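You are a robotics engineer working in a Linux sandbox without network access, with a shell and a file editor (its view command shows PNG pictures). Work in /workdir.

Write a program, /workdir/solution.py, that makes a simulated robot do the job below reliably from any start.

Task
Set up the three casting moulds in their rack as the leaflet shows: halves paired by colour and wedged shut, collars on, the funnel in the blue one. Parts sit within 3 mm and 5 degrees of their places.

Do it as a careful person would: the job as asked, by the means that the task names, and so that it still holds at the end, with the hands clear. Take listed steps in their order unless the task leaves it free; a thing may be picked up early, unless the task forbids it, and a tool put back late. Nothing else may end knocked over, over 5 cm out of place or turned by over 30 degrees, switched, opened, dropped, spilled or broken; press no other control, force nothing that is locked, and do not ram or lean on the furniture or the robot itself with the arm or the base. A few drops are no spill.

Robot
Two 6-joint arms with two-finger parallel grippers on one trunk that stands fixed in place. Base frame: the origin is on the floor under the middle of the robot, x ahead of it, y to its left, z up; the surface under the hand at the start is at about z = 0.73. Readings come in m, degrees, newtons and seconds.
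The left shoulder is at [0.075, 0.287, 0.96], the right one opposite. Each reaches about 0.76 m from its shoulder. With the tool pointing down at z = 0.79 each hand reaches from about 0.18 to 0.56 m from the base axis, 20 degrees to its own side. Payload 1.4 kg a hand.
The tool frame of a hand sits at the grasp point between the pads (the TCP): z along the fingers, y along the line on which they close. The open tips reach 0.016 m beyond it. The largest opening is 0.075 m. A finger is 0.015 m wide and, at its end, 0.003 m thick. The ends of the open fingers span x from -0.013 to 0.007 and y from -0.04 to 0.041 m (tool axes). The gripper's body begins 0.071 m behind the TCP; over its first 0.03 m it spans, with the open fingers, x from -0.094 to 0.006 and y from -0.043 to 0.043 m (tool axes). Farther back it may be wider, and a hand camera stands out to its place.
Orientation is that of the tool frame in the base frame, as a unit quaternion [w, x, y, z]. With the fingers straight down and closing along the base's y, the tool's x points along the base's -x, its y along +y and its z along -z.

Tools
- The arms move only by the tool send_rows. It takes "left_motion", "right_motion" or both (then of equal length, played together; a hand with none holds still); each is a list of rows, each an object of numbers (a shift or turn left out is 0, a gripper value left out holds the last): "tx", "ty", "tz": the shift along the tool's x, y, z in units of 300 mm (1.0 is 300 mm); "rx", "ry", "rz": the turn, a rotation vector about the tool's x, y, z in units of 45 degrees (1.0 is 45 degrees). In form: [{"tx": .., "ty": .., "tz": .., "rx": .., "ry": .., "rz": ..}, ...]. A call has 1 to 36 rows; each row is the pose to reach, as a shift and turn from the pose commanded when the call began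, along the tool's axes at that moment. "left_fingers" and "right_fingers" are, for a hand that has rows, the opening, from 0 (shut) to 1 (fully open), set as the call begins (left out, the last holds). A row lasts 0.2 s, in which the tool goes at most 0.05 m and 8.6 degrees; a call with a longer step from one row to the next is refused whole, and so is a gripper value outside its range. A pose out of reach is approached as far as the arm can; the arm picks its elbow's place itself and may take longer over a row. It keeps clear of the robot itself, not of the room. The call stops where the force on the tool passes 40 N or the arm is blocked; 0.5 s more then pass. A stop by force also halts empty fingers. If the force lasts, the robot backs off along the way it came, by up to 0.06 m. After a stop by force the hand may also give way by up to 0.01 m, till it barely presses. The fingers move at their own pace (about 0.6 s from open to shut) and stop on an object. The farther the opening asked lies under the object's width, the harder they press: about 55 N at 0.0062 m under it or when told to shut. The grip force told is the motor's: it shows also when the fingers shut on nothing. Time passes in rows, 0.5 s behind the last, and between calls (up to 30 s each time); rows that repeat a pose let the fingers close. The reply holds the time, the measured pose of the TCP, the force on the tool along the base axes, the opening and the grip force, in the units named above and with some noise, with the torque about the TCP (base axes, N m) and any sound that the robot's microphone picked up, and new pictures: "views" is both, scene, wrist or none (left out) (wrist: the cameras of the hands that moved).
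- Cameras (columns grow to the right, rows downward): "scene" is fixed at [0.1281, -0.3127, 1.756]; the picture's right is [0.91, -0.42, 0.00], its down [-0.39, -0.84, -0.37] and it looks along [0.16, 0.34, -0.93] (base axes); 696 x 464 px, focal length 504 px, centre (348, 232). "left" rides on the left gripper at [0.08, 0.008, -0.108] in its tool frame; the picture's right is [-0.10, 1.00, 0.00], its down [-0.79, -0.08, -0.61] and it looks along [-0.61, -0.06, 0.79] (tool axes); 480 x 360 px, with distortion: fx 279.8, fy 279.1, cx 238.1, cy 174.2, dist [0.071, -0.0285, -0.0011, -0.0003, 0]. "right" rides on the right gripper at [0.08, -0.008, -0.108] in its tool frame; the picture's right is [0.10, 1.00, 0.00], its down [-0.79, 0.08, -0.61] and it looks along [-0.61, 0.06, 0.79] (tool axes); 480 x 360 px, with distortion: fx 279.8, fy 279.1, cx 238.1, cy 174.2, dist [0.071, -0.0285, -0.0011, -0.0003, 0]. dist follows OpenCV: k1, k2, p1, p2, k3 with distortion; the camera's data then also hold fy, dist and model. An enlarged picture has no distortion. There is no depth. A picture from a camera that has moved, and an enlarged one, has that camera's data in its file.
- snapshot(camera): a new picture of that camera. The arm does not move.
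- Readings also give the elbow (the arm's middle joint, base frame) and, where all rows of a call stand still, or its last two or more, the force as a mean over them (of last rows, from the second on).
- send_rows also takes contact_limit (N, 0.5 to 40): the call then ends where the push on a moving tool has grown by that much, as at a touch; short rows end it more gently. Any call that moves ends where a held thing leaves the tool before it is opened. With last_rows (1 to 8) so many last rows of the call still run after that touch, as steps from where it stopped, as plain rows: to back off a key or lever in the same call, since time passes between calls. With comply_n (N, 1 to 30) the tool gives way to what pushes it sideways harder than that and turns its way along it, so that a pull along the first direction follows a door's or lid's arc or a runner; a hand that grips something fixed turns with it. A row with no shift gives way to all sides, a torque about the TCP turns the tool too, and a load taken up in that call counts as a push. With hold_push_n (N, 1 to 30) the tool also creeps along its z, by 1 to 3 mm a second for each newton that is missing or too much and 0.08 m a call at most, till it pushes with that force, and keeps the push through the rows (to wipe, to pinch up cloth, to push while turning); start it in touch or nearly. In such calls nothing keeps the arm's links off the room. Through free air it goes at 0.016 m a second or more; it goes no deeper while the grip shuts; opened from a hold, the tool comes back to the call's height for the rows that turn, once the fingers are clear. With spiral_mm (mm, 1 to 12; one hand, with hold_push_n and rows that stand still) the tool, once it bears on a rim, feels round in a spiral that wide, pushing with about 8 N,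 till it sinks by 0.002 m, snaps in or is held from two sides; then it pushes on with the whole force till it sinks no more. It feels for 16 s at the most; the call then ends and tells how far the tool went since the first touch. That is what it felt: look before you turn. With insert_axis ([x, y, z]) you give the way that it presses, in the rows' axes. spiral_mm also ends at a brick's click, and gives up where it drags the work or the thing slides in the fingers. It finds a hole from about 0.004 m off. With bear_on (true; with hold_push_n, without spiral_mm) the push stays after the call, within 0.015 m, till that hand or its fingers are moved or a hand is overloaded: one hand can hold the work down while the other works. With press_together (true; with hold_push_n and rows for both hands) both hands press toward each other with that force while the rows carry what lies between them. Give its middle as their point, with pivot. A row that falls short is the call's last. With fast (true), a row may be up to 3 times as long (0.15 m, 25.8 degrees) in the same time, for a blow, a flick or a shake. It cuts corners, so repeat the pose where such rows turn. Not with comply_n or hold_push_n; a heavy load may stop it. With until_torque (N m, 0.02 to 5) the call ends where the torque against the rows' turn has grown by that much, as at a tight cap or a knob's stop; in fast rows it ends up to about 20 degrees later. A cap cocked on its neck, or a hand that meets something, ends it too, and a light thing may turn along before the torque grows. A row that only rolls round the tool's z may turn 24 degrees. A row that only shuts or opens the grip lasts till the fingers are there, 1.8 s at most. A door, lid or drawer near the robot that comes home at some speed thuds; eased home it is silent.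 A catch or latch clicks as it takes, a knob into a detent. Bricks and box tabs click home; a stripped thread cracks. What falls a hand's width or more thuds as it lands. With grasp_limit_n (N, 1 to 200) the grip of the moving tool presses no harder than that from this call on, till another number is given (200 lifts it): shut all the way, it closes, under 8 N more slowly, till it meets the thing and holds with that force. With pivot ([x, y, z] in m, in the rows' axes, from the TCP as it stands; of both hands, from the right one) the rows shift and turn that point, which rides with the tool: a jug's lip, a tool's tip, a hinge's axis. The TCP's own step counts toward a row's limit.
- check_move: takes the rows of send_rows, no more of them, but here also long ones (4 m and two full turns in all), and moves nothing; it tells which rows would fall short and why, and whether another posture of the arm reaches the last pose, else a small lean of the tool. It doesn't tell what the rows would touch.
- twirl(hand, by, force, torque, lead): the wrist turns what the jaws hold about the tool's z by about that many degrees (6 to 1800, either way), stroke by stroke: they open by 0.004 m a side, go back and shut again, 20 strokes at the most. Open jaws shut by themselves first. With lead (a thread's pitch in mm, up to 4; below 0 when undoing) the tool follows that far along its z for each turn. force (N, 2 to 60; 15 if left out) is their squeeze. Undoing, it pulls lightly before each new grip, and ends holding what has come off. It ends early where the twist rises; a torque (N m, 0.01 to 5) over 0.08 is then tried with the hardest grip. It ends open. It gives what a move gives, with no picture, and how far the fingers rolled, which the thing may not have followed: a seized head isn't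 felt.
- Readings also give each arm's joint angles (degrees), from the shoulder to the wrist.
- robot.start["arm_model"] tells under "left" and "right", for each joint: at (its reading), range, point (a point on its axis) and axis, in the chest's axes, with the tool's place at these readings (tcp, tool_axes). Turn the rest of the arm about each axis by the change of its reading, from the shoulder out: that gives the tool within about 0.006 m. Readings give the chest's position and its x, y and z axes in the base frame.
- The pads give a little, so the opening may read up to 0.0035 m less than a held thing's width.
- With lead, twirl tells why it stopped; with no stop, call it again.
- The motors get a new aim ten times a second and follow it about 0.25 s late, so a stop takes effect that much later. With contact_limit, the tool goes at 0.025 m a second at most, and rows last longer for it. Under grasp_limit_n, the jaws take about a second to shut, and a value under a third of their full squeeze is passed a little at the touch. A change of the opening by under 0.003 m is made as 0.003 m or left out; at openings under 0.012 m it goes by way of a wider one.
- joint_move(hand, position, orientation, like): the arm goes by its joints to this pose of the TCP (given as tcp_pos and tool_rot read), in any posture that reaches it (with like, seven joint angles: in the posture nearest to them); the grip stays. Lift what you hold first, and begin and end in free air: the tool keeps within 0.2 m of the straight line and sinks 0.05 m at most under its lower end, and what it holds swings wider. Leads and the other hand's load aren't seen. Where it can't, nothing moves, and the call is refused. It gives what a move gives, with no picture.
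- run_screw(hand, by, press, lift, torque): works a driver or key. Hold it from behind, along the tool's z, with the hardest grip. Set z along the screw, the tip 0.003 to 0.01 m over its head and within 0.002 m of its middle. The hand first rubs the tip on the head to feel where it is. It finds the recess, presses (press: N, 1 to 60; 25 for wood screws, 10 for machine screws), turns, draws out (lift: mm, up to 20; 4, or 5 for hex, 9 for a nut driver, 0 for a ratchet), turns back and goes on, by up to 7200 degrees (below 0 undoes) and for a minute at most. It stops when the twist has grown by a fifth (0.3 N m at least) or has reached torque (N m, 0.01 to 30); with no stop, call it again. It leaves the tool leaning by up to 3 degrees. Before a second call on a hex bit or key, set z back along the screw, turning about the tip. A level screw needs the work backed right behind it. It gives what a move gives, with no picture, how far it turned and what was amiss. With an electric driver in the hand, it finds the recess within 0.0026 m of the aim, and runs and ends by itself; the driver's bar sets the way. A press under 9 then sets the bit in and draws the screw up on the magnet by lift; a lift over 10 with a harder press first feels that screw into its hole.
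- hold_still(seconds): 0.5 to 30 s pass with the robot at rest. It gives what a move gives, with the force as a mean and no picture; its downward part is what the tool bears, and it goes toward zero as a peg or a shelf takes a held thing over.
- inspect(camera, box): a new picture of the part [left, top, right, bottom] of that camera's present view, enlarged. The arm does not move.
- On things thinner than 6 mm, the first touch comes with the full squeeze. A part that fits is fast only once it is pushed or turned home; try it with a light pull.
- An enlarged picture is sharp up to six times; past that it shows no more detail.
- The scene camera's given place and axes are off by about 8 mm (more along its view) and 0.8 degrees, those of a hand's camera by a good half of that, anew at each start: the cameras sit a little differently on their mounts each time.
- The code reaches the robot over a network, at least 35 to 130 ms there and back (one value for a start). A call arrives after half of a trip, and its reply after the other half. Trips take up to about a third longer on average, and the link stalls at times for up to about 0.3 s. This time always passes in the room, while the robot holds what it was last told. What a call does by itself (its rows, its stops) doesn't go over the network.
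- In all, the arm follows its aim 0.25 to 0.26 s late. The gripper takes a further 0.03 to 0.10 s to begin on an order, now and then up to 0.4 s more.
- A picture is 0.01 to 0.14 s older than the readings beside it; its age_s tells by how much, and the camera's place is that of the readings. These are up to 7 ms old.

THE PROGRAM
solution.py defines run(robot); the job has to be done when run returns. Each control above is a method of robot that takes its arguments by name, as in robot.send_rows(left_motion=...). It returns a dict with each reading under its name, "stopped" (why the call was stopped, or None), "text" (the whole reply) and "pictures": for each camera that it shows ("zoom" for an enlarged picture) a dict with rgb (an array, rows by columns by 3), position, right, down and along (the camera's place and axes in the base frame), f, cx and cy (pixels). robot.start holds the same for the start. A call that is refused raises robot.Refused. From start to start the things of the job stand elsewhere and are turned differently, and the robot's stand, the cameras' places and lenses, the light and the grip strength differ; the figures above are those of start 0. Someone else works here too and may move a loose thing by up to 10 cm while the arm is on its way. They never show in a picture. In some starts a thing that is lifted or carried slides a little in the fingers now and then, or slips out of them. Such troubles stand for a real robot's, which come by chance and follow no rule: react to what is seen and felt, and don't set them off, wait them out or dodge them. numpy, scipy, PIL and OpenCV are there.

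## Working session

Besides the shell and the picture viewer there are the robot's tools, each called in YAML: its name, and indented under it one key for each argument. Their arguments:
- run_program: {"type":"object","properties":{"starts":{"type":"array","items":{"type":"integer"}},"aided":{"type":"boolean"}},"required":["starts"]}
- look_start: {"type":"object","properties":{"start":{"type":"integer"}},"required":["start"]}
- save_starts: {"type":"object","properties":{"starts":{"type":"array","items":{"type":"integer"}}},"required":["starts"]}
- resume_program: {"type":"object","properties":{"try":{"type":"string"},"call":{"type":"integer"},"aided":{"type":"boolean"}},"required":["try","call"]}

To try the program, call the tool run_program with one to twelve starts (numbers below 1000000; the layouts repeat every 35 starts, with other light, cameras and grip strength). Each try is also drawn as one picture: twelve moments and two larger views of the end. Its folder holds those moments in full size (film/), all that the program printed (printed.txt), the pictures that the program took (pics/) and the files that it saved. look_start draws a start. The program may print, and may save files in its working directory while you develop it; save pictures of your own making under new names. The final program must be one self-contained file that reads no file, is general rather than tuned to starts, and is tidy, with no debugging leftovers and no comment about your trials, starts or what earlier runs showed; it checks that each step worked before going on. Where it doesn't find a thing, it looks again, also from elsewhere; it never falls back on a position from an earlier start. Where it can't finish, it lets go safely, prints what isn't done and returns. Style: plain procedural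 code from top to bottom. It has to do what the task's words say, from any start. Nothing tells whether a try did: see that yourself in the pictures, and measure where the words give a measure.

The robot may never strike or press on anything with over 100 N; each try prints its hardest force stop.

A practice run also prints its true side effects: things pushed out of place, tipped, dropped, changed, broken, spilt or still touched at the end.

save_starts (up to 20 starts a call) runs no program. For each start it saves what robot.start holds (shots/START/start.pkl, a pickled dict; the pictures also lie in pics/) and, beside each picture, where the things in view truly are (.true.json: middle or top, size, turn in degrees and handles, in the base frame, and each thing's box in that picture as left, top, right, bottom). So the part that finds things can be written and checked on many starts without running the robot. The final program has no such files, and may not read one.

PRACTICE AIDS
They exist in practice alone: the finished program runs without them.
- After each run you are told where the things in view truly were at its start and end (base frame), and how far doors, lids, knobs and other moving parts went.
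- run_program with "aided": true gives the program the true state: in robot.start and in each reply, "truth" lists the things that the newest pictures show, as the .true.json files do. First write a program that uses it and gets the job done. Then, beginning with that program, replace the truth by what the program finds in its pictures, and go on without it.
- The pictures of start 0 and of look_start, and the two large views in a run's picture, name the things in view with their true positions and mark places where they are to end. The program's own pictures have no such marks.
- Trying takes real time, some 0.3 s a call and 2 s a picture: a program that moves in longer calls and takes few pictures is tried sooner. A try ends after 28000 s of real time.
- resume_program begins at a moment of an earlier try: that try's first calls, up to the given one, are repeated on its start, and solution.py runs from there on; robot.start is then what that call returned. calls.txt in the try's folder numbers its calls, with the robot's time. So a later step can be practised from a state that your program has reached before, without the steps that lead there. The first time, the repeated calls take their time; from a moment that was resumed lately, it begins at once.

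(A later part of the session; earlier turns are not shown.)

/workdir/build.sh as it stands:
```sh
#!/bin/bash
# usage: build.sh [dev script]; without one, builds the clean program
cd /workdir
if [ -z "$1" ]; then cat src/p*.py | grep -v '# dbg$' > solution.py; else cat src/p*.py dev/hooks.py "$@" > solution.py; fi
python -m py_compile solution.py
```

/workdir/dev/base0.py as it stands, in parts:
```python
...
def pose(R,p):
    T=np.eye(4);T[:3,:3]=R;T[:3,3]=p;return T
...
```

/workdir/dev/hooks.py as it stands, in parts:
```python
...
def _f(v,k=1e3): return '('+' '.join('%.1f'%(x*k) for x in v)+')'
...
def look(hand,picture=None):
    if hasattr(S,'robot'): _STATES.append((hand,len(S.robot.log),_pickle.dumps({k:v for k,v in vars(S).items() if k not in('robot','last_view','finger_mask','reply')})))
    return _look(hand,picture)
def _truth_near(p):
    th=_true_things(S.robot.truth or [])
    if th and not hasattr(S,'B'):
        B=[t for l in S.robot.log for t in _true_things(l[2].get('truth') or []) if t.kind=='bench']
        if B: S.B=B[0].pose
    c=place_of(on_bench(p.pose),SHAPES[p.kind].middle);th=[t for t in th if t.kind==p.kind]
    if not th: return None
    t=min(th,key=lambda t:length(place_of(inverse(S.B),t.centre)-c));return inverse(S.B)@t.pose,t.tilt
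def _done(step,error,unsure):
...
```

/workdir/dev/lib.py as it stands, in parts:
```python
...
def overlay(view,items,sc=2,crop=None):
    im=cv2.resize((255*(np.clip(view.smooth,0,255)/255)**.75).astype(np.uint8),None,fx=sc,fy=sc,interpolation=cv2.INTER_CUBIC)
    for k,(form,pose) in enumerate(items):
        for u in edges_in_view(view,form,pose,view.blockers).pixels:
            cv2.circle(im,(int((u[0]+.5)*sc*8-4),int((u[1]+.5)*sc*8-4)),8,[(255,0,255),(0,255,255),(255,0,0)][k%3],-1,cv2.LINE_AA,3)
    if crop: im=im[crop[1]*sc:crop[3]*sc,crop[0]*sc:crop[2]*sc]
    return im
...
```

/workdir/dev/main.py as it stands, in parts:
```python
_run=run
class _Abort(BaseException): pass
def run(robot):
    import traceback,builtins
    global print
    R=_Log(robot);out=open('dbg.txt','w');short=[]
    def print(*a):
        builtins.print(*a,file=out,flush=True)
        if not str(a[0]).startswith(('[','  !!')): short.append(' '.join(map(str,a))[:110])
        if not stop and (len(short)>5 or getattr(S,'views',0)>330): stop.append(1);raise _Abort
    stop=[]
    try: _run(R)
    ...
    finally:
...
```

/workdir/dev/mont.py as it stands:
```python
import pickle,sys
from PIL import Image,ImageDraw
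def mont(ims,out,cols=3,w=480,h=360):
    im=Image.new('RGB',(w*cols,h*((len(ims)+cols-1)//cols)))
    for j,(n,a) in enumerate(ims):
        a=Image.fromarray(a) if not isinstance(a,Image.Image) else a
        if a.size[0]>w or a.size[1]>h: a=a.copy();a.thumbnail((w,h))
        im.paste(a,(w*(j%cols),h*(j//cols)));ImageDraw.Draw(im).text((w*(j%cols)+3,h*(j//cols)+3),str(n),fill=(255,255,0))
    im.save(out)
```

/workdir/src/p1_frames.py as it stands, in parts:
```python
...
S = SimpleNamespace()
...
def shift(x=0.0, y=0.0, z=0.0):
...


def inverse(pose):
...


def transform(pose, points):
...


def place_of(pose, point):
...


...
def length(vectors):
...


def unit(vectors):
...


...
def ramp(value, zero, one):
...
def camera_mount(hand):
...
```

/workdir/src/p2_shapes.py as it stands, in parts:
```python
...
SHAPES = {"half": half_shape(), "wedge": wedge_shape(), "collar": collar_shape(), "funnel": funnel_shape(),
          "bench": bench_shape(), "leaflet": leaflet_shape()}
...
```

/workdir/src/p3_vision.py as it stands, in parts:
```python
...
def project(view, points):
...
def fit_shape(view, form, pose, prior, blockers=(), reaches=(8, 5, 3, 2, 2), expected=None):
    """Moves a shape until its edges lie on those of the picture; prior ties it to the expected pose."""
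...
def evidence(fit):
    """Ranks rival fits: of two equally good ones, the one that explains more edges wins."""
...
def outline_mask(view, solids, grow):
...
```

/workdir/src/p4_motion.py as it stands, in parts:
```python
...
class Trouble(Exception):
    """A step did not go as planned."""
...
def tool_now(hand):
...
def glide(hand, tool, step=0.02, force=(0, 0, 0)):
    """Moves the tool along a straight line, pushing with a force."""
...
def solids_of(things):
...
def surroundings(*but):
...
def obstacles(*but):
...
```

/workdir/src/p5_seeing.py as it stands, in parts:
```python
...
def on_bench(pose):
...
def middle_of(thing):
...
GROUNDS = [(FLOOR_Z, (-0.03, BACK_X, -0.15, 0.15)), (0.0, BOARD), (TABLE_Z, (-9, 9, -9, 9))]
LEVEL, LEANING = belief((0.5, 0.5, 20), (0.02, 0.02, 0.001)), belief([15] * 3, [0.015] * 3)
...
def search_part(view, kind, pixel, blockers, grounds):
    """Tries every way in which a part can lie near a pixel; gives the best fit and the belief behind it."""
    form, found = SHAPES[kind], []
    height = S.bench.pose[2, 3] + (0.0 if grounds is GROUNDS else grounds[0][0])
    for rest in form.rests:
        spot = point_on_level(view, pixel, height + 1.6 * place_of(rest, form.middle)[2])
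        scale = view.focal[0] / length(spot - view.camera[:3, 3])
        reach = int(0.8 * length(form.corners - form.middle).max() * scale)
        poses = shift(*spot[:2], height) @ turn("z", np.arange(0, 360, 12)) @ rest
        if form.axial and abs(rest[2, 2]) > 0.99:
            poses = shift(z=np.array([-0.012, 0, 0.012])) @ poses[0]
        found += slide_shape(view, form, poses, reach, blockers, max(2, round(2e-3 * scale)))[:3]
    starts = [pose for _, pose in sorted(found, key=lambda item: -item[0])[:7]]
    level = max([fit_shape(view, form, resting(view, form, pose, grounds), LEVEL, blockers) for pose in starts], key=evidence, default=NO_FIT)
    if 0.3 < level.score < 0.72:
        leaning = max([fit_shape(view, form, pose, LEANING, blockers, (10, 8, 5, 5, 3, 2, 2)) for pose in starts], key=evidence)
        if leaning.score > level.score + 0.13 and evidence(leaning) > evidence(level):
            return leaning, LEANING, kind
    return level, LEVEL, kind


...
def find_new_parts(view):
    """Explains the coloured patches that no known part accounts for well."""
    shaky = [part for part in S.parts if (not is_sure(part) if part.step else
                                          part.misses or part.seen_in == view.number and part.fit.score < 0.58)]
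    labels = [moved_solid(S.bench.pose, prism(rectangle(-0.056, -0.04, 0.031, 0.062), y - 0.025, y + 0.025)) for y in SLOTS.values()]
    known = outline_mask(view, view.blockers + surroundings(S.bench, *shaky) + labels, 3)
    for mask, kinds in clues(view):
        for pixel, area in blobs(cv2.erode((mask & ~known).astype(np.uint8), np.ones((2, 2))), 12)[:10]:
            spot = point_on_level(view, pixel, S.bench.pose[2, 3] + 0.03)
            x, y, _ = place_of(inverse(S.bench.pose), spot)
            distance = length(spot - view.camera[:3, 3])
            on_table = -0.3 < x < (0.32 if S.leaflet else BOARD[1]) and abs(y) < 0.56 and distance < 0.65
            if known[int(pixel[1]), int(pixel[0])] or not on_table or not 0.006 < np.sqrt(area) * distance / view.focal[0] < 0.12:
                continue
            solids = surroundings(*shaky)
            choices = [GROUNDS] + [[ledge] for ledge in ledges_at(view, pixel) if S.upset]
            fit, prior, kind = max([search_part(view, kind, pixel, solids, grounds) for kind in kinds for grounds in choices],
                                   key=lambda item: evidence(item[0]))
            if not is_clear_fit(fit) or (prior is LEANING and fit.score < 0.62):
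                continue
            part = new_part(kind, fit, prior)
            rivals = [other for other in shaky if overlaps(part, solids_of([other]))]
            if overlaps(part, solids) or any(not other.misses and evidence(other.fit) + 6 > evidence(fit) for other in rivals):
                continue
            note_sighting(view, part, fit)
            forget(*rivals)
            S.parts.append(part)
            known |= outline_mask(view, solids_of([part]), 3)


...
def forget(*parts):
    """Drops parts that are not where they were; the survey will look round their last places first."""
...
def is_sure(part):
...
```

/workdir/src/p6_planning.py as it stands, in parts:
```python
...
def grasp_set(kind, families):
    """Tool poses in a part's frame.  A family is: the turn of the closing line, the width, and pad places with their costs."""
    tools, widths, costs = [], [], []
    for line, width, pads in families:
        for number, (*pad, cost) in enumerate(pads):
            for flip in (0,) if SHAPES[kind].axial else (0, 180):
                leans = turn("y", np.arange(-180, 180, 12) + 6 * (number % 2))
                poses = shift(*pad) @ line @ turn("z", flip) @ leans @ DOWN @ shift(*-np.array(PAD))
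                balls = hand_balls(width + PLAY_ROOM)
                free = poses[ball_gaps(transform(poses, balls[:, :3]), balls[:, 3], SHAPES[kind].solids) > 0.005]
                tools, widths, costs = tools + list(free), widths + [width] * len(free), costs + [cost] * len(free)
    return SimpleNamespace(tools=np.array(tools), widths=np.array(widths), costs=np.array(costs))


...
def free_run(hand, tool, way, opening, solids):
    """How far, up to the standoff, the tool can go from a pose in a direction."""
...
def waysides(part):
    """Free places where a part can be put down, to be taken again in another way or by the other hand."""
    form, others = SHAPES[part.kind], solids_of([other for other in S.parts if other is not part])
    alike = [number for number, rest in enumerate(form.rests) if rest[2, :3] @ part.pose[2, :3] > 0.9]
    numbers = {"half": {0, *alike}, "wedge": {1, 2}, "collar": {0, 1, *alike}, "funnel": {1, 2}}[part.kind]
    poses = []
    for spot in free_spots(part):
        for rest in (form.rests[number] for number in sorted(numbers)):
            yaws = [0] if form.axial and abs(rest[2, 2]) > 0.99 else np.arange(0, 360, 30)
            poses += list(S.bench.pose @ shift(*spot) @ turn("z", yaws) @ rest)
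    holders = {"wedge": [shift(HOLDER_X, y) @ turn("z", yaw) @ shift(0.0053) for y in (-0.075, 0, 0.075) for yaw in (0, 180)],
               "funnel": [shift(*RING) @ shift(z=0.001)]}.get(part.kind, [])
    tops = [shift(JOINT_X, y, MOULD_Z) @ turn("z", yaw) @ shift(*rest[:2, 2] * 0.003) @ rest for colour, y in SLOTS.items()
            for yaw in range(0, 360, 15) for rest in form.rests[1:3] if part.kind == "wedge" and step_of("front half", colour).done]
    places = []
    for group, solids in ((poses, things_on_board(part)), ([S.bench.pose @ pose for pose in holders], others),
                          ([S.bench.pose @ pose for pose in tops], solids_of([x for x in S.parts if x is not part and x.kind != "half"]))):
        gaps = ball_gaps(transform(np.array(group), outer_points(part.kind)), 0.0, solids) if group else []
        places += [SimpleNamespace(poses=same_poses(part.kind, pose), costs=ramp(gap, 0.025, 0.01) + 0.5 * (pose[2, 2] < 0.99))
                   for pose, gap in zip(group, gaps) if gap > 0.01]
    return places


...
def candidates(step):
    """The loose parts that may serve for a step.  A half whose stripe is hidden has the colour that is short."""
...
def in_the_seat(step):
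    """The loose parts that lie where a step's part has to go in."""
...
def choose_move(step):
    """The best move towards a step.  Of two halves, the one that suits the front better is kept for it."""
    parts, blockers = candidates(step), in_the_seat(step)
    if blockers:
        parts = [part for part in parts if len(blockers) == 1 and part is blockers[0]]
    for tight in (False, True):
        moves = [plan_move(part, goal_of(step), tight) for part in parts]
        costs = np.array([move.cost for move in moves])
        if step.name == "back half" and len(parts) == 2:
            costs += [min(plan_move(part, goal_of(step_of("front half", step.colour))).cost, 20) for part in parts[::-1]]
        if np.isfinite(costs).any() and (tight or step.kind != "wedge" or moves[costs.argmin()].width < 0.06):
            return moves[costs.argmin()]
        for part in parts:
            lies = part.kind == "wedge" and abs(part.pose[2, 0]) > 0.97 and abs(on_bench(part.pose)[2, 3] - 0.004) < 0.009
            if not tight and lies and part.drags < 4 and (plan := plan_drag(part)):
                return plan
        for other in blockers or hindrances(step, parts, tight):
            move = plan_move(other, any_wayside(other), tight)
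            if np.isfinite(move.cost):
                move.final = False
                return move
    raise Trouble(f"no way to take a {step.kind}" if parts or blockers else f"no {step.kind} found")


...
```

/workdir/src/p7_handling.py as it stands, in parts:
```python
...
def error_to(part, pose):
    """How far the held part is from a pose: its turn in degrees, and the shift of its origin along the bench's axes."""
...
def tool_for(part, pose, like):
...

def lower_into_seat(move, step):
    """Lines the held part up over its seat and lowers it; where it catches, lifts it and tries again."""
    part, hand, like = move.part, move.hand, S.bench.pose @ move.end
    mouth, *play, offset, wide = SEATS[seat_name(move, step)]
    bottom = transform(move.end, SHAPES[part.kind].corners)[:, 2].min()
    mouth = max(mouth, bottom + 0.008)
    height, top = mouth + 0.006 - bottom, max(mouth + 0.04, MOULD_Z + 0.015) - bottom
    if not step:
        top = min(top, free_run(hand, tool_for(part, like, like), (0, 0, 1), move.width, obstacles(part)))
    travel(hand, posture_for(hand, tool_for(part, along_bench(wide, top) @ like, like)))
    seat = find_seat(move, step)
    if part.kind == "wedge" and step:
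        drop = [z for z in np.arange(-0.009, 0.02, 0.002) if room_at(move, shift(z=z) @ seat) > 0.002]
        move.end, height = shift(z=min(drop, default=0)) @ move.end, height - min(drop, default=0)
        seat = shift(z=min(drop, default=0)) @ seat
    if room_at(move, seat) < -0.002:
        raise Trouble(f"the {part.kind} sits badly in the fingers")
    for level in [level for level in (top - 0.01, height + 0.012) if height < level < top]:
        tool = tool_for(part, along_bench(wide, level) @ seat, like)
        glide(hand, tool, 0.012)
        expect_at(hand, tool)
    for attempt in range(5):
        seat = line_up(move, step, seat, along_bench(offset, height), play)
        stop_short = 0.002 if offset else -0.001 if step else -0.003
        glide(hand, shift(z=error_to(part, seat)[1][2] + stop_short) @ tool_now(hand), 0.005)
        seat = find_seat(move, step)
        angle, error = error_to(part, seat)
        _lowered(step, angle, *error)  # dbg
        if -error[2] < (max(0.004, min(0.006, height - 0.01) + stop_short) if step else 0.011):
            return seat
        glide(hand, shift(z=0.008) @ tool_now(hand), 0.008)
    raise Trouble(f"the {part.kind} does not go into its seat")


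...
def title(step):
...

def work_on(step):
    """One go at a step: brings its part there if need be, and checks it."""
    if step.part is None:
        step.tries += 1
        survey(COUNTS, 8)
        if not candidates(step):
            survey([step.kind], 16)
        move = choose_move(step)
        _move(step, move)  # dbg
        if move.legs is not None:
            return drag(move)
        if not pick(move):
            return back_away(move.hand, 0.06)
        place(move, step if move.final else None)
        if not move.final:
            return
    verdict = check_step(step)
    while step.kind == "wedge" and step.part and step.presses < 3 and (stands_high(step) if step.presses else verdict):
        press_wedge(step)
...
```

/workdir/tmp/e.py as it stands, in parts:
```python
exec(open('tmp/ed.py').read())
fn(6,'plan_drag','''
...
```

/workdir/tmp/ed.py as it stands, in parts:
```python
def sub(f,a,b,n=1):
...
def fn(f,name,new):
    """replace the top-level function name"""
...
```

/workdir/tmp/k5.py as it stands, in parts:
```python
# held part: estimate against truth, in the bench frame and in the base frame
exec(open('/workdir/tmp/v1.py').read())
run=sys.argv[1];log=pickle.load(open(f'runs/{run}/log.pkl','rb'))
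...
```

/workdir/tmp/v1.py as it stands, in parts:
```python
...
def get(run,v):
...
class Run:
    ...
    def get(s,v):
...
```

View /workdir/tmp/a.png

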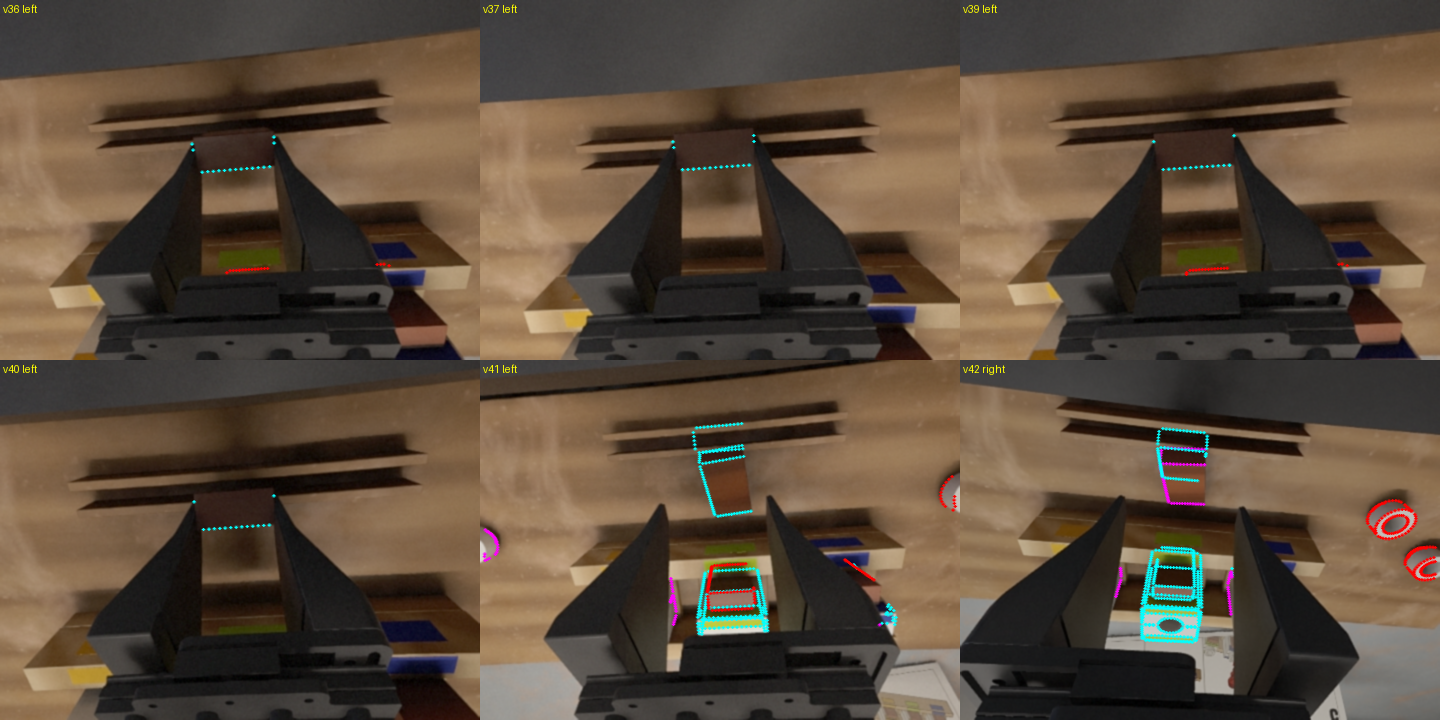

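```bash
cd /workdir && cat dev/lib.py tmp/k5.py tmp/p2.py && cat > tmp/s1.py <<'E'
# usage: s1.py run v... : loose parts after each look
exec(open('/workdir/tmp/v1.py').read().replace("'v1' in","'zz' in"))
R=Run(sys.argv[1])
for v in map(int,sys.argv[2:]):
    g=R.get(v)
    if not g: continue
    view=look(g[0],g[1]);print('v',v,g[0])
    for p in S.parts:
        if not p.step: print('  ',p.kind,_f(place_of(on_bench(p.pose),SHAPES[p.kind].middle)),'z',p.pose[:3,2].round(2),'x',p.pose[:3,0].round(2),'m',p.misses,'eyes',len(p.eyes),'sure',is_sure(p),*(('s%.2f w%.2f n%d'%(p.fit.score,p.fit.weakest,p.fit.count),) if p.seen_in==view.number else ()))
E
python tmp/s1.py 020_start6 41 42 43
```

```text
import pickle,json,sys,time,glob,os
from PIL import Image,ImageDraw
for _f in sorted(glob.glob('/workdir/src/p*.py')): exec(compile(open(_f).read(),_f,'exec'))
exec(open('/workdir/dev/mont.py').read())
np.set_printoptions(precision=4,suppress=True,linewidth=200)
def start(s): return pickle.load(open(f'/workdir/shots/{s}/start.pkl','rb'))
def truth_of(s):
    t={}
    for c in ('scene','left','right'):
        for x in json.load(open(f'/workdir/shots/{s%35}/pics/000_{c}.true.json'))['things']: t[(x['name'],tuple(x['centre']))]=x
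    return list(t.values())
def pic_pose(p):
    T=shift(*p['position']);T[:3,:3]=Rotation.from_matrix(np.c_[p['right'],p['down'],p['along']]).as_matrix();return T
def overlay(view,items,sc=2,crop=None):
    im=cv2.resize((255*(np.clip(view.smooth,0,255)/255)**.75).astype(np.uint8),None,fx=sc,fy=sc,interpolation=cv2.INTER_CUBIC)
    for k,(form,pose) in enumerate(items):
        for u in edges_in_view(view,form,pose,view.blockers).pixels:
            cv2.circle(im,(int((u[0]+.5)*sc*8-4),int((u[1]+.5)*sc*8-4)),8,[(255,0,255),(0,255,255),(255,0,0)][k%3],-1,cv2.LINE_AA,3)
    if crop: im=im[crop[1]*sc:crop[3]*sc,crop[0]*sc:crop[2]*sc]
    return im
exec(open('/workdir/dev/hooks.py').read())
DATA=['011_start0','011_start10','011_start18','012_start8','012_start16','012_start24','012_start26','012_start60','012_start68']
def load(run):
    log=pickle.load(open(f'/workdir/runs/{run}/log.pkl','rb'));out=[];S.read={};S.play={};S.opening={};S.held=None;prev=None;dirs={h:np.zeros(6) for h in SIDE}
    files={c:sorted(glob.glob(f'/workdir/runs/{run}/pics/*_{c}.png'),key=lambda f:int(os.path.basename(f).split('_')[0])) for c in ('left','right','scene','zoom')}
    for i,(name,k,m,tag) in enumerate(log):
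        if 'left_tcp_pos' in m:
            take_readings(m)
            if prev:
                for h in SIDE: dirs[h]=np.where(abs(S.read[h]-prev[h])>.3,np.sign(S.read[h]-prev[h]),dirs[h])
            prev=dict(S.read)
        for c,p in m['pictures'].items():
            if not files[c]: continue
            f=files[c].pop(0)
            h=c if c in SIDE else k.get('camera') if c=='zoom' else None
            out.append(SimpleNamespace(i=i,cam=c,hand=h,file=f,p=p,q=S.read.get(h),opening=S.opening.get(h),dirs=dirs.get(h),truth=m.get('truth'),tag=tag))
    return out
def picture(o): return dict(o.p,rgb=np.array(Image.open(o.file).convert('RGB')))
def run_truth(run,obs):
    tt={}
    for o in obs:
        for t in o.truth or []: tt[t['name'],tuple(np.round(t['centre'],2))]=t
    return _true_things(tt.values())
def reset():
    S.__dict__.clear();S.read={};S.play={};S.opening={};S.offset={h:np.zeros(6) for h in SIDE};S.mount={h:camera_mount(h) for h in SIDE};S.mount_support={h:0 for h in SIDE};S.sightings=[];S.bench=S.leaflet=S.held=None;S.parts=[];S.table=.73;S.random=np.random.RandomState(0);S.last_view={};S.views=0;S.interest=np.where(ON_BOARD,1.,.3);S.upset=False;S.trim={h:np.zeros(6) for h in SIDE};S.steps=leaflet_steps()
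def at(o): S.read[o.hand]=o.q;S.opening[o.hand]=o.opening;S.play[o.hand]=-PLAY*o.dirs
# held part: estimate against truth, in the bench frame and in the base frame
exec(open('/workdir/tmp/v1.py').read())
run=sys.argv[1];log=pickle.load(open(f'runs/{run}/log.pkl','rb'))
B=[t for l in log for t in _true_things(l[2].get('truth') or []) if t.kind=='bench'][0].pose
for v in map(int,sys.argv[2:]):
    h,pic,truth=get(run,v);view=look(h,pic);p=S.held
    if p is None: print(v,'nothing held');continue
    c=middle_of(p);t=min([t for t in _true_things(truth) if t.kind==p.kind],key=lambda t:length(t.centre-c))
    cb=place_of(inverse(S.bench.pose),c);cv=place_of(inverse(view.bench),c) if view.bench is not None else cb
    print(v,h,p.kind,'est',_f(cb),'in view',_f(cv),'true',_f(place_of(inverse(B),t.centre)),'tilt',t.tilt,'%.0f'%np.degrees(np.arccos(p.pose[2,2])),'s%.2f/%.2f n%d'%(S.heldfit.score,S.heldfit.support,S.heldfit.count),'q',joints_now(h).round(0),'off',S.offset[h].round(1),'bz',_f(S.bench.pose[:3,3]-B[:3,3]))
exec(open('dev/lib.py').read())
def layout(s,dyaw=0,hrest=1):
    reset();S.read={h:OVERVIEW for h in SIDE};S.play={h:0 for h in SIDE};th=_true_things(truth_of(s));B=[t for t in th if t.kind=='bench']
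    S.bench=B[0] if B else SimpleNamespace(kind='bench',pose=shift(.469,.28,.742));L=[t for t in th if t.kind=='leaflet'];S.leaflet=L[0] if L else SimpleNamespace(kind='leaflet',pose=S.bench.pose@shift(.19,0,TABLE_Z))
    for t in th:
        if t.kind in COUNTS:
            if t.tilt>5:
                Y=turn('z',t.yaw+90+dyaw);f=SHAPES[t.kind]
                if t.kind=='half': Rr=Y@turn('z',180)@(turn('y',90*hrest) if t.centre[2]<.752 else turn('x',90*hrest))
                else: Rr=Y@turn('y',-t.tilt if t.kind=='wedge' else t.tilt)
                t.pose=shift(*t.centre)@Rr@shift(*-f.middle)
                if t.tilt>60: t.pose=shift(z=(.73 if t.kind=='half' else .742)-transform(t.pose,f.corners)[:,2].min())@t.pose
            t.step=None;t.drags=0;t.misses=0;t.penalties=np.zeros(2*len(GRASPS[t.kind].tools));t.eyes=[0,0];t.merits=np.zeros(1);t.checks=0;t.votes={c:100.*(c==t.colour) for c in SLOTS};S.parts.append(t)
def simulate(verbose=False,upto=None):
    msg='';worst=0
    for step in S.steps:
        if upto and (step.name,step.colour)==upto: return step
        for k in range(5):
            try: m=choose_move(step)
            except Trouble as e: msg+=' %s%s:'%(step.name[0],COLOUR_NAMES[step.colour][0])+('none' if 'found' in str(e) else 'FAIL');break
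            if m.legs is not None: msg+=' DRAG%s%s'%(_f(m.legs[0,:2]),_f(m.legs[1,:2]));m.part.pose=shift(*m.legs[1])@m.part.pose;m.part.drags+=1;continue
            if verbose or not m.final or k or m.cost>2.5: msg+=' %s%s:%s%s%.1f'%(step.name[0],COLOUR_NAMES[step.colour][0],m.hand[0].upper() if m.final else m.hand[0],'' if m.final else '>',m.cost)+("n" if m.width<.03 else "e" if m.width>.06 else "")+("" if np.allclose(m.entry,m.grasp) else "~")+("T" if not m.final and m.end[2,3]>.09 else "")+('' if m.part.kind==step.kind else m.part.kind)
            m.part.pose=S.bench.pose@m.end
            if m.final:
                m.part.pose=S.bench.pose@step.pose;m.part.step=step;step.part=m.part;step.done=True;break
    return msg
if 'p2' in sys.argv[0]:
  for a in sys.argv[1:]:
    a=list(map(int,a.split(',')));layout(*a);t0=time.time();print(*a,'n%d'%len(S.parts),simulate(),'t%.0f'%(time.time()-t0),flush=True)
v 41 left
   collar (-30.8 307.2 13.0) z [-0. -0.  1.] x [ 1.   -0.01  0.  ] m 0 eyes 8 sure True
   collar (-68.5 -283.0 13.9) z [-0.  0.  1.] x [1.   0.03 0.  ] m 0 eyes 12 sure True
   collar (-89.2 231.6 13.4) z [-0. -0.  1.] x [1.   0.03 0.  ] m 0 eyes 7 sure True
   wedge (-163.0 -0.0 35.0) z [0. 0. 1.] x [1.   0.03 0.  ] m 1 eyes 14 sure True
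   funnel (-118.5 -369.0 31.8) z [ 0. -0.  1.] x [ 1.   -0.06 -0.  ] m 0 eyes 7 sure True
   wedge (-117.9 3.8 38.6) z [-0.9  -0.12  0.42] x [-0.42 -0.03 -0.91] m 0 eyes 1 sure False s0.95 w0.91 n67
v 42 right
   collar (-29.9 308.2 13.0) z [-0. -0.  1.] x [ 1.   -0.01  0.  ] m 0 eyes 9 sure True s0.82 w0.77 n75
   collar (-68.5 -283.0 13.9) z [-0.  0.  1.] x [1.   0.03 0.  ] m 0 eyes 12 sure True
   collar (-88.2 231.9 13.4) z [-0. -0.  1.] x [1.   0.02 0.  ] m 0 eyes 8 sure True s0.87 w0.75 n102
   funnel (-118.5 -369.0 31.8) z [ 0. -0.  1.] x [ 1.   -0.06 -0.  ] m 0 eyes 7 sure True
   wedge (-118.5 3.3 35.1) z [-0.91 -0.13  0.39] x [-0.39 -0.01 -0.92] m 0 eyes 2 sure False s0.95 w0.91 n67
   wedge (-136.0 -2.1 27.4) z [-0.82 -0.03  0.57] x [-0.57 -0.02 -0.82] m 0 eyes 1 sure False s0.53 w0.46 n61
v 43 right
   collar (-29.9 308.2 13.0) z [-0. -0.  1.] x [ 1.   -0.01  0.  ] m 0 eyes 9 sure True
   collar (-68.5 -283.0 13.9) z [-0.  0.  1.] x [1.   0.03 0.  ] m 0 eyes 12 sure True
   collar (-88.2 231.9 13.4) z [-0. -0.  1.] x [1.   0.02 0.  ] m 0 eyes 8 sure True
   funnel (-118.5 -369.0 31.8) z [ 0. -0.  1.] x [ 1.   -0.06 -0.  ] m 0 eyes 7 sure True
   wedge (-116.6 3.6 30.6) z [-0.92 -0.13  0.37] x [-0.38  0.01 -0.93] m 0 eyes 3 sure False s0.87 w0.77 n104
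   wedge (-128.7 0.1 27.3) z [-0.82 -0.04  0.57] x [-0.57 -0.02 -0.82] m 0 eyes 2 sure True s0.66 w0.50 n71
```

```bash
cd /workdir && cat > tmp/s2.py <<'E'
exec(open('/workdir/tmp/v1.py').read().replace("'v1' in","'zz' in"))
R=Run('020_start6');ims=[]
for v in (41,42,43):
    g=R.get(v);view=look(g[0],g[1])
    print([ (t['name'],t['centre'],t['tilt'],t['yaw'],t.get('size')) for t in g[2] if 'wedge' in t['name']], place_of(inverse(S.bench.pose),view.camera[:3,3]),S.bench.pose[:3,3],R.B[:3,3])
    p=[p for p in S.parts if p.kind=='wedge' and not p.step and p.pose[2,2]<.5][0];u=project(view,middle_of(p)[None])[0][0].astype(int)
    c=(max(0,u[0]-70),max(0,u[1]-70),u[0]+70,u[1]+70)
    ims.append((str(v),overlay(view,[],3,c)))
    ims.append((str(v),overlay(view,[(SHAPES['wedge'],p.fit.pose)],3,c)))
mont(ims,'tmp/a.png',3)
E
python tmp/s2.py
```

```text
[('wooden wedge', [0.338, 0.029, 0.801], 0, -90.0, [0.04, 0.018, 0.07]), ('wooden wedge', [0.338, 0.13, 0.801], 2, -90.0, [0.04, 0.018, 0.07]), ('wooden wedge', [0.253, 0.032, 0.759], 61, -84.0, [0.04, 0.018, 0.07])] [-0.1721  0.0087  0.2996] [0.3632 0.041  0.744 ] [0.369 0.03  0.742]
[('wooden wedge', [0.338, 0.029, 0.801], 0, -90.0, [0.04, 0.018, 0.07]), ('wooden wedge', [0.338, 0.13, 0.801], 2, -90.0, [0.04, 0.018, 0.07]), ('wooden wedge', [0.253, 0.032, 0.759], 61, -84.0, [0.04, 0.018, 0.07])] [-0.2452  0.0016  0.2791] [0.3632 0.041  0.744 ] [0.369 0.03  0.742]
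[('wooden wedge', [0.338, 0.029, 0.801], 0, -90.0, [0.04, 0.018, 0.07]), ('wooden wedge', [0.338, 0.13, 0.801], 2, -90.0, [0.04, 0.018, 0.07]), ('wooden wedge', [0.253, 0.032, 0.759], 61, -84.0, [0.04, 0.018, 0.07])] [-0.2277  0.0829  0.3024] [0.3631 0.0409 0.744 ] [0.369 0.03  0.742]
```

View /workdir/tmp/a.png

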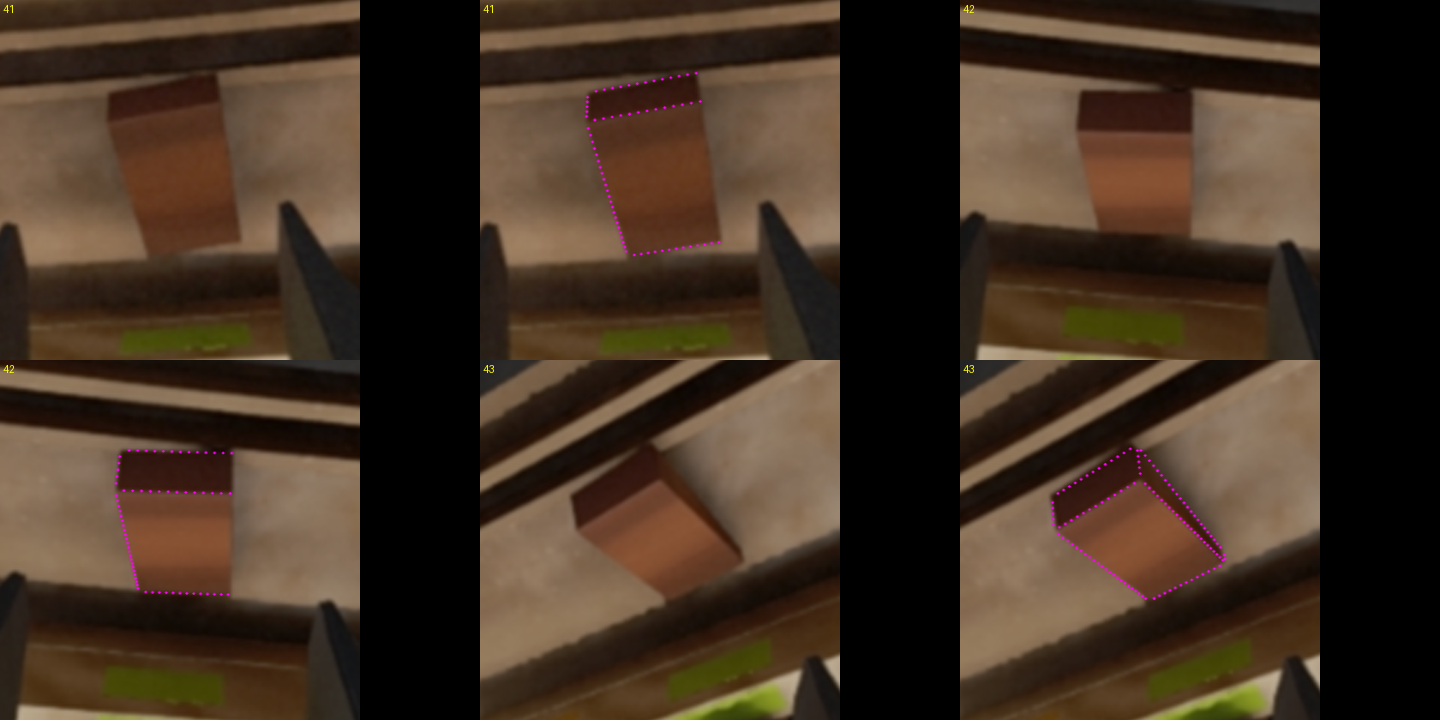

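```bash
cd /workdir && cat > tmp/e1.py <<'E'
exec(open('tmp/ed.py').read())
fn(5,'resting','''
def foot_of(form, pose):
    corners = transform(pose, form.corners)
    return corners[corners[:, 2] < corners[:, 2].min() + 0.003].mean(0)


def resting(view, form, pose, grounds=GROUNDS):
    """The pose moved along its line of sight until it rests in the rack, on the board or on the table."""
    sight = place_of(pose, form.middle) - view.camera[:3, 3]
    for level, (x0, x1, y0, y1) in grounds:
        drop = S.bench.pose[2, 3] + level - transform(pose, form.corners)[:, 2].min()
        moved = shift(*sight * drop / min(sight[2], -0.02)) @ pose
        x, y, _ = place_of(inverse(S.bench.pose), foot_of(form, moved))
        if x0 < x < x1 and y0 < y < y1:
            break
    return moved


def leaning_belief(form, pose):
    """A leaning part may be turned any way, but its foot stays on the ground."""
    height = np.r_[np.cross(foot_of(form, pose) - place_of(pose, form.middle), (0, 0, 1)), 0, 0, 1]
    return LEANING + np.outer(height, height) / 0.0015 ** 2
''')
sub(5,'''        if leaning.score > level.score + 0.13 and evidence(leaning) > evidence(level):
            return leaning, LEANING, kind
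''','''        if leaning.score > level.score + 0.13:
            pose = resting(view, form, leaning.pose, grounds)
            prior = leaning_belief(form, pose)
            leaning = fit_shape(view, form, pose, prior, blockers, (4, 3, 2, 2))
            if leaning.score > level.score + 0.1 and evidence(leaning) > evidence(level):
                return leaning, prior, kind
''')
sub(5,'(prior is LEANING and fit.score < 0.62)','(prior is not LEVEL and fit.score < 0.62)')
sub(5,'''    known = outline_mask(view, view.blockers + surroundings(S.bench, *shaky) + labels, 3)
''','''    matched = [SimpleNamespace(kind=part.kind, pose=part.fit.pose) for part in S.parts if part.seen_in == view.number and part.fit.score > 0.7]
    known = outline_mask(view, view.blockers + surroundings(S.bench, *shaky) + solids_of(matched) + labels, 3)
''')
sub(6,'''shift(0.0053) for y''','''shift(0.0038) for y''')
sub(6,'''                tools, widths, costs = tools + list(free), widths + [width] * len(free), costs + [cost] * len(free)
''','''                sights = unit(place_of(free, camera_mount("left")[:3, 3] * (1, 0, 1)) - SHAPES[kind].middle)
                end_on = ramp(abs(sights[:, 0] + 0.08 * sights[:, 2]), 0.35, 0.2) * (abs(sights[:, 2]) > 0.9) * (kind == "wedge")
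                tools, widths, costs = tools + list(free), widths + [width] * len(free), costs + list(cost + 2 * end_on)
''')
sub(6,'''the width, and pad places with their costs."""''','''the width, and pad places with
    their costs.  A wedge that the camera sees end-on could swing unnoticed, so that costs more."""''')
sub(7,'''def lower_into_seat(move, step):''','''def sink(hand, depth):
    """Lowers the tool in short stages, and stops where it is held up."""
    goal = shift(z=-depth) @ tool_now(hand)
    for above in np.linspace(depth, 0, 2 + int(abs(depth) / 0.016))[1:]:
        glide(hand, shift(z=above) @ goal, 0.005)
        if (tool_now(hand) - goal)[2, 3] > above + 0.005:
            return


def lower_into_seat(move, step):''')
sub(7,'''        glide(hand, shift(z=error_to(part, seat)[1][2] + stop_short) @ tool_now(hand), 0.005)
''','''        sink(hand, -error_to(part, seat)[1][2] - stop_short)
''')
sub(7,'''        top = min(top, free_run(hand, tool_for(part, like, like), (0, 0, 1), move.width, obstacles(part)))
''','''        top = min(top, free_run(hand, tool_for(part, like, like), (0, 0, 1), move.width, obstacles(part)))
        height = min(height, top)
''')
sub(7,'''        move = choose_move(step)
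        _move''','''        move = choose_move(step)
        if move is None:
            return look_again(step)
        _move''')
sub(6,'''    raise Trouble(f"no way to take a {step.kind}" if parts or blockers else f"no {step.kind} found")
''','''    return None
''')
sub(7,'''def work_on(step):''','''def look_again(step):
    """There is no move for a step: the parts for it and their neighbours may not lie as they seemed to."""
    parts = candidates(step) + in_the_seat(step)
    print(f"{title(step)}: " + (f"no way to take a {step.kind}" if parts else f"no {step.kind} found"))
    step.tries += 1
    near = [other for other in S.parts if not other.step and any(length(middle_of(other) - middle_of(part)) < 0.08 for part in parts)]
    S.upset = True
    forget(*near)


def work_on(step):''')
E
python tmp/e1.py && python tmp/s1.py 020_start6 41 && sed -i 's/            try: m=choose_move(step)/            m=choose_move(step)/; s/            except Trouble as e: msg+=\(.*\)+(.none. if .found. in str(e) else .FAIL.);break/            if m is None: msg+=\1+("FAIL" if candidates(step) else "none");break/' tmp/p2.py && (python tmp/p2.py 6 14 16 17 18 & python tmp/p2.py 23 24 25 26 34; wait)
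```

```text
v 41 left
   collar (-30.8 307.2 13.0) z [-0. -0.  1.] x [ 1.   -0.01  0.  ] m 0 eyes 8 sure True
   collar (-68.5 -283.0 13.9) z [-0.  0.  1.] x [1.   0.03 0.  ] m 0 eyes 12 sure True
   collar (-89.2 231.6 13.4) z [-0. -0.  1.] x [1.   0.03 0.  ] m 0 eyes 7 sure True
   wedge (-163.0 -0.0 35.0) z [0. 0. 1.] x [1.   0.03 0.  ] m 1 eyes 14 sure True
   funnel (-118.5 -369.0 31.8) z [ 0. -0.  1.] x [ 1.   -0.06 -0.  ] m 0 eyes 7 sure True
   wedge (-114.2 2.0 21.4) z [-0.93 -0.14  0.35] x [-0.35 -0.02 -0.93] m 0 eyes 1 sure False s0.78 w0.63 n67
23 n13  fb:l>4.0 fb:L1.0 wy:l>20.2e~T wy:R7.3 t26
6 n13  wg:L2.6 wy:r>13.5T wy:R7.4 t41
24 n13  fb:r>5.4 fb:L1.0 fg:l>4.9 fg:L1.6 wy:l>14.3T wy:l>7.7 wy:L1.9 t34
14 n13  wy:r>13.7T wy:R6.6 t37
16 n13  DRAG(-20.0 60.0)(-20.0 60.0) wy:l>15.9T wy:r>9.6 wy:L2.2 t25
17 n13  fg:l>4.0 fg:L1.0 wg:l>7.3 wg:L1.9 DRAG(0.0 0.0)(0.0 100.0) wy:l>14.3T wy:r>8.6 wy:L2.2 t41
25 n13  DRAG(30.0 -30.0)(0.0 -100.0) wg:r>14.3T wg:L8.2 wy:l>0.2collar DRAG(-20.0 80.0)(-20.0 80.0) wy:l>15.0T wy:R7.6 t101
18 n13  bb:r>4.4 bb:L1.4 bg:r>5.7 bg:R1.2 fg:FAIL fy:L4.4 wy:l>15.3T wy:R5.5 cb:L3.0 cy:L4.4 t33
26 n13  bb:L4.0 bg:r>3.8 bg:L0.8 fb:r>4.1 fb:L1.1 fg:FAIL fy:l>11.8n~ fy:R0.7 wy:l>6.9 wy:L2.0 cy:L2.8 t22
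34 n13  bb:L2.6n DRAG(-40.0 20.0)(-40.0 20.0) wy:l>17.5T wy:l>8.0 wy:L1.9 t20
```

```bash
cd /workdir && ./build.sh dev/main.py
```

```text
(no output)
```

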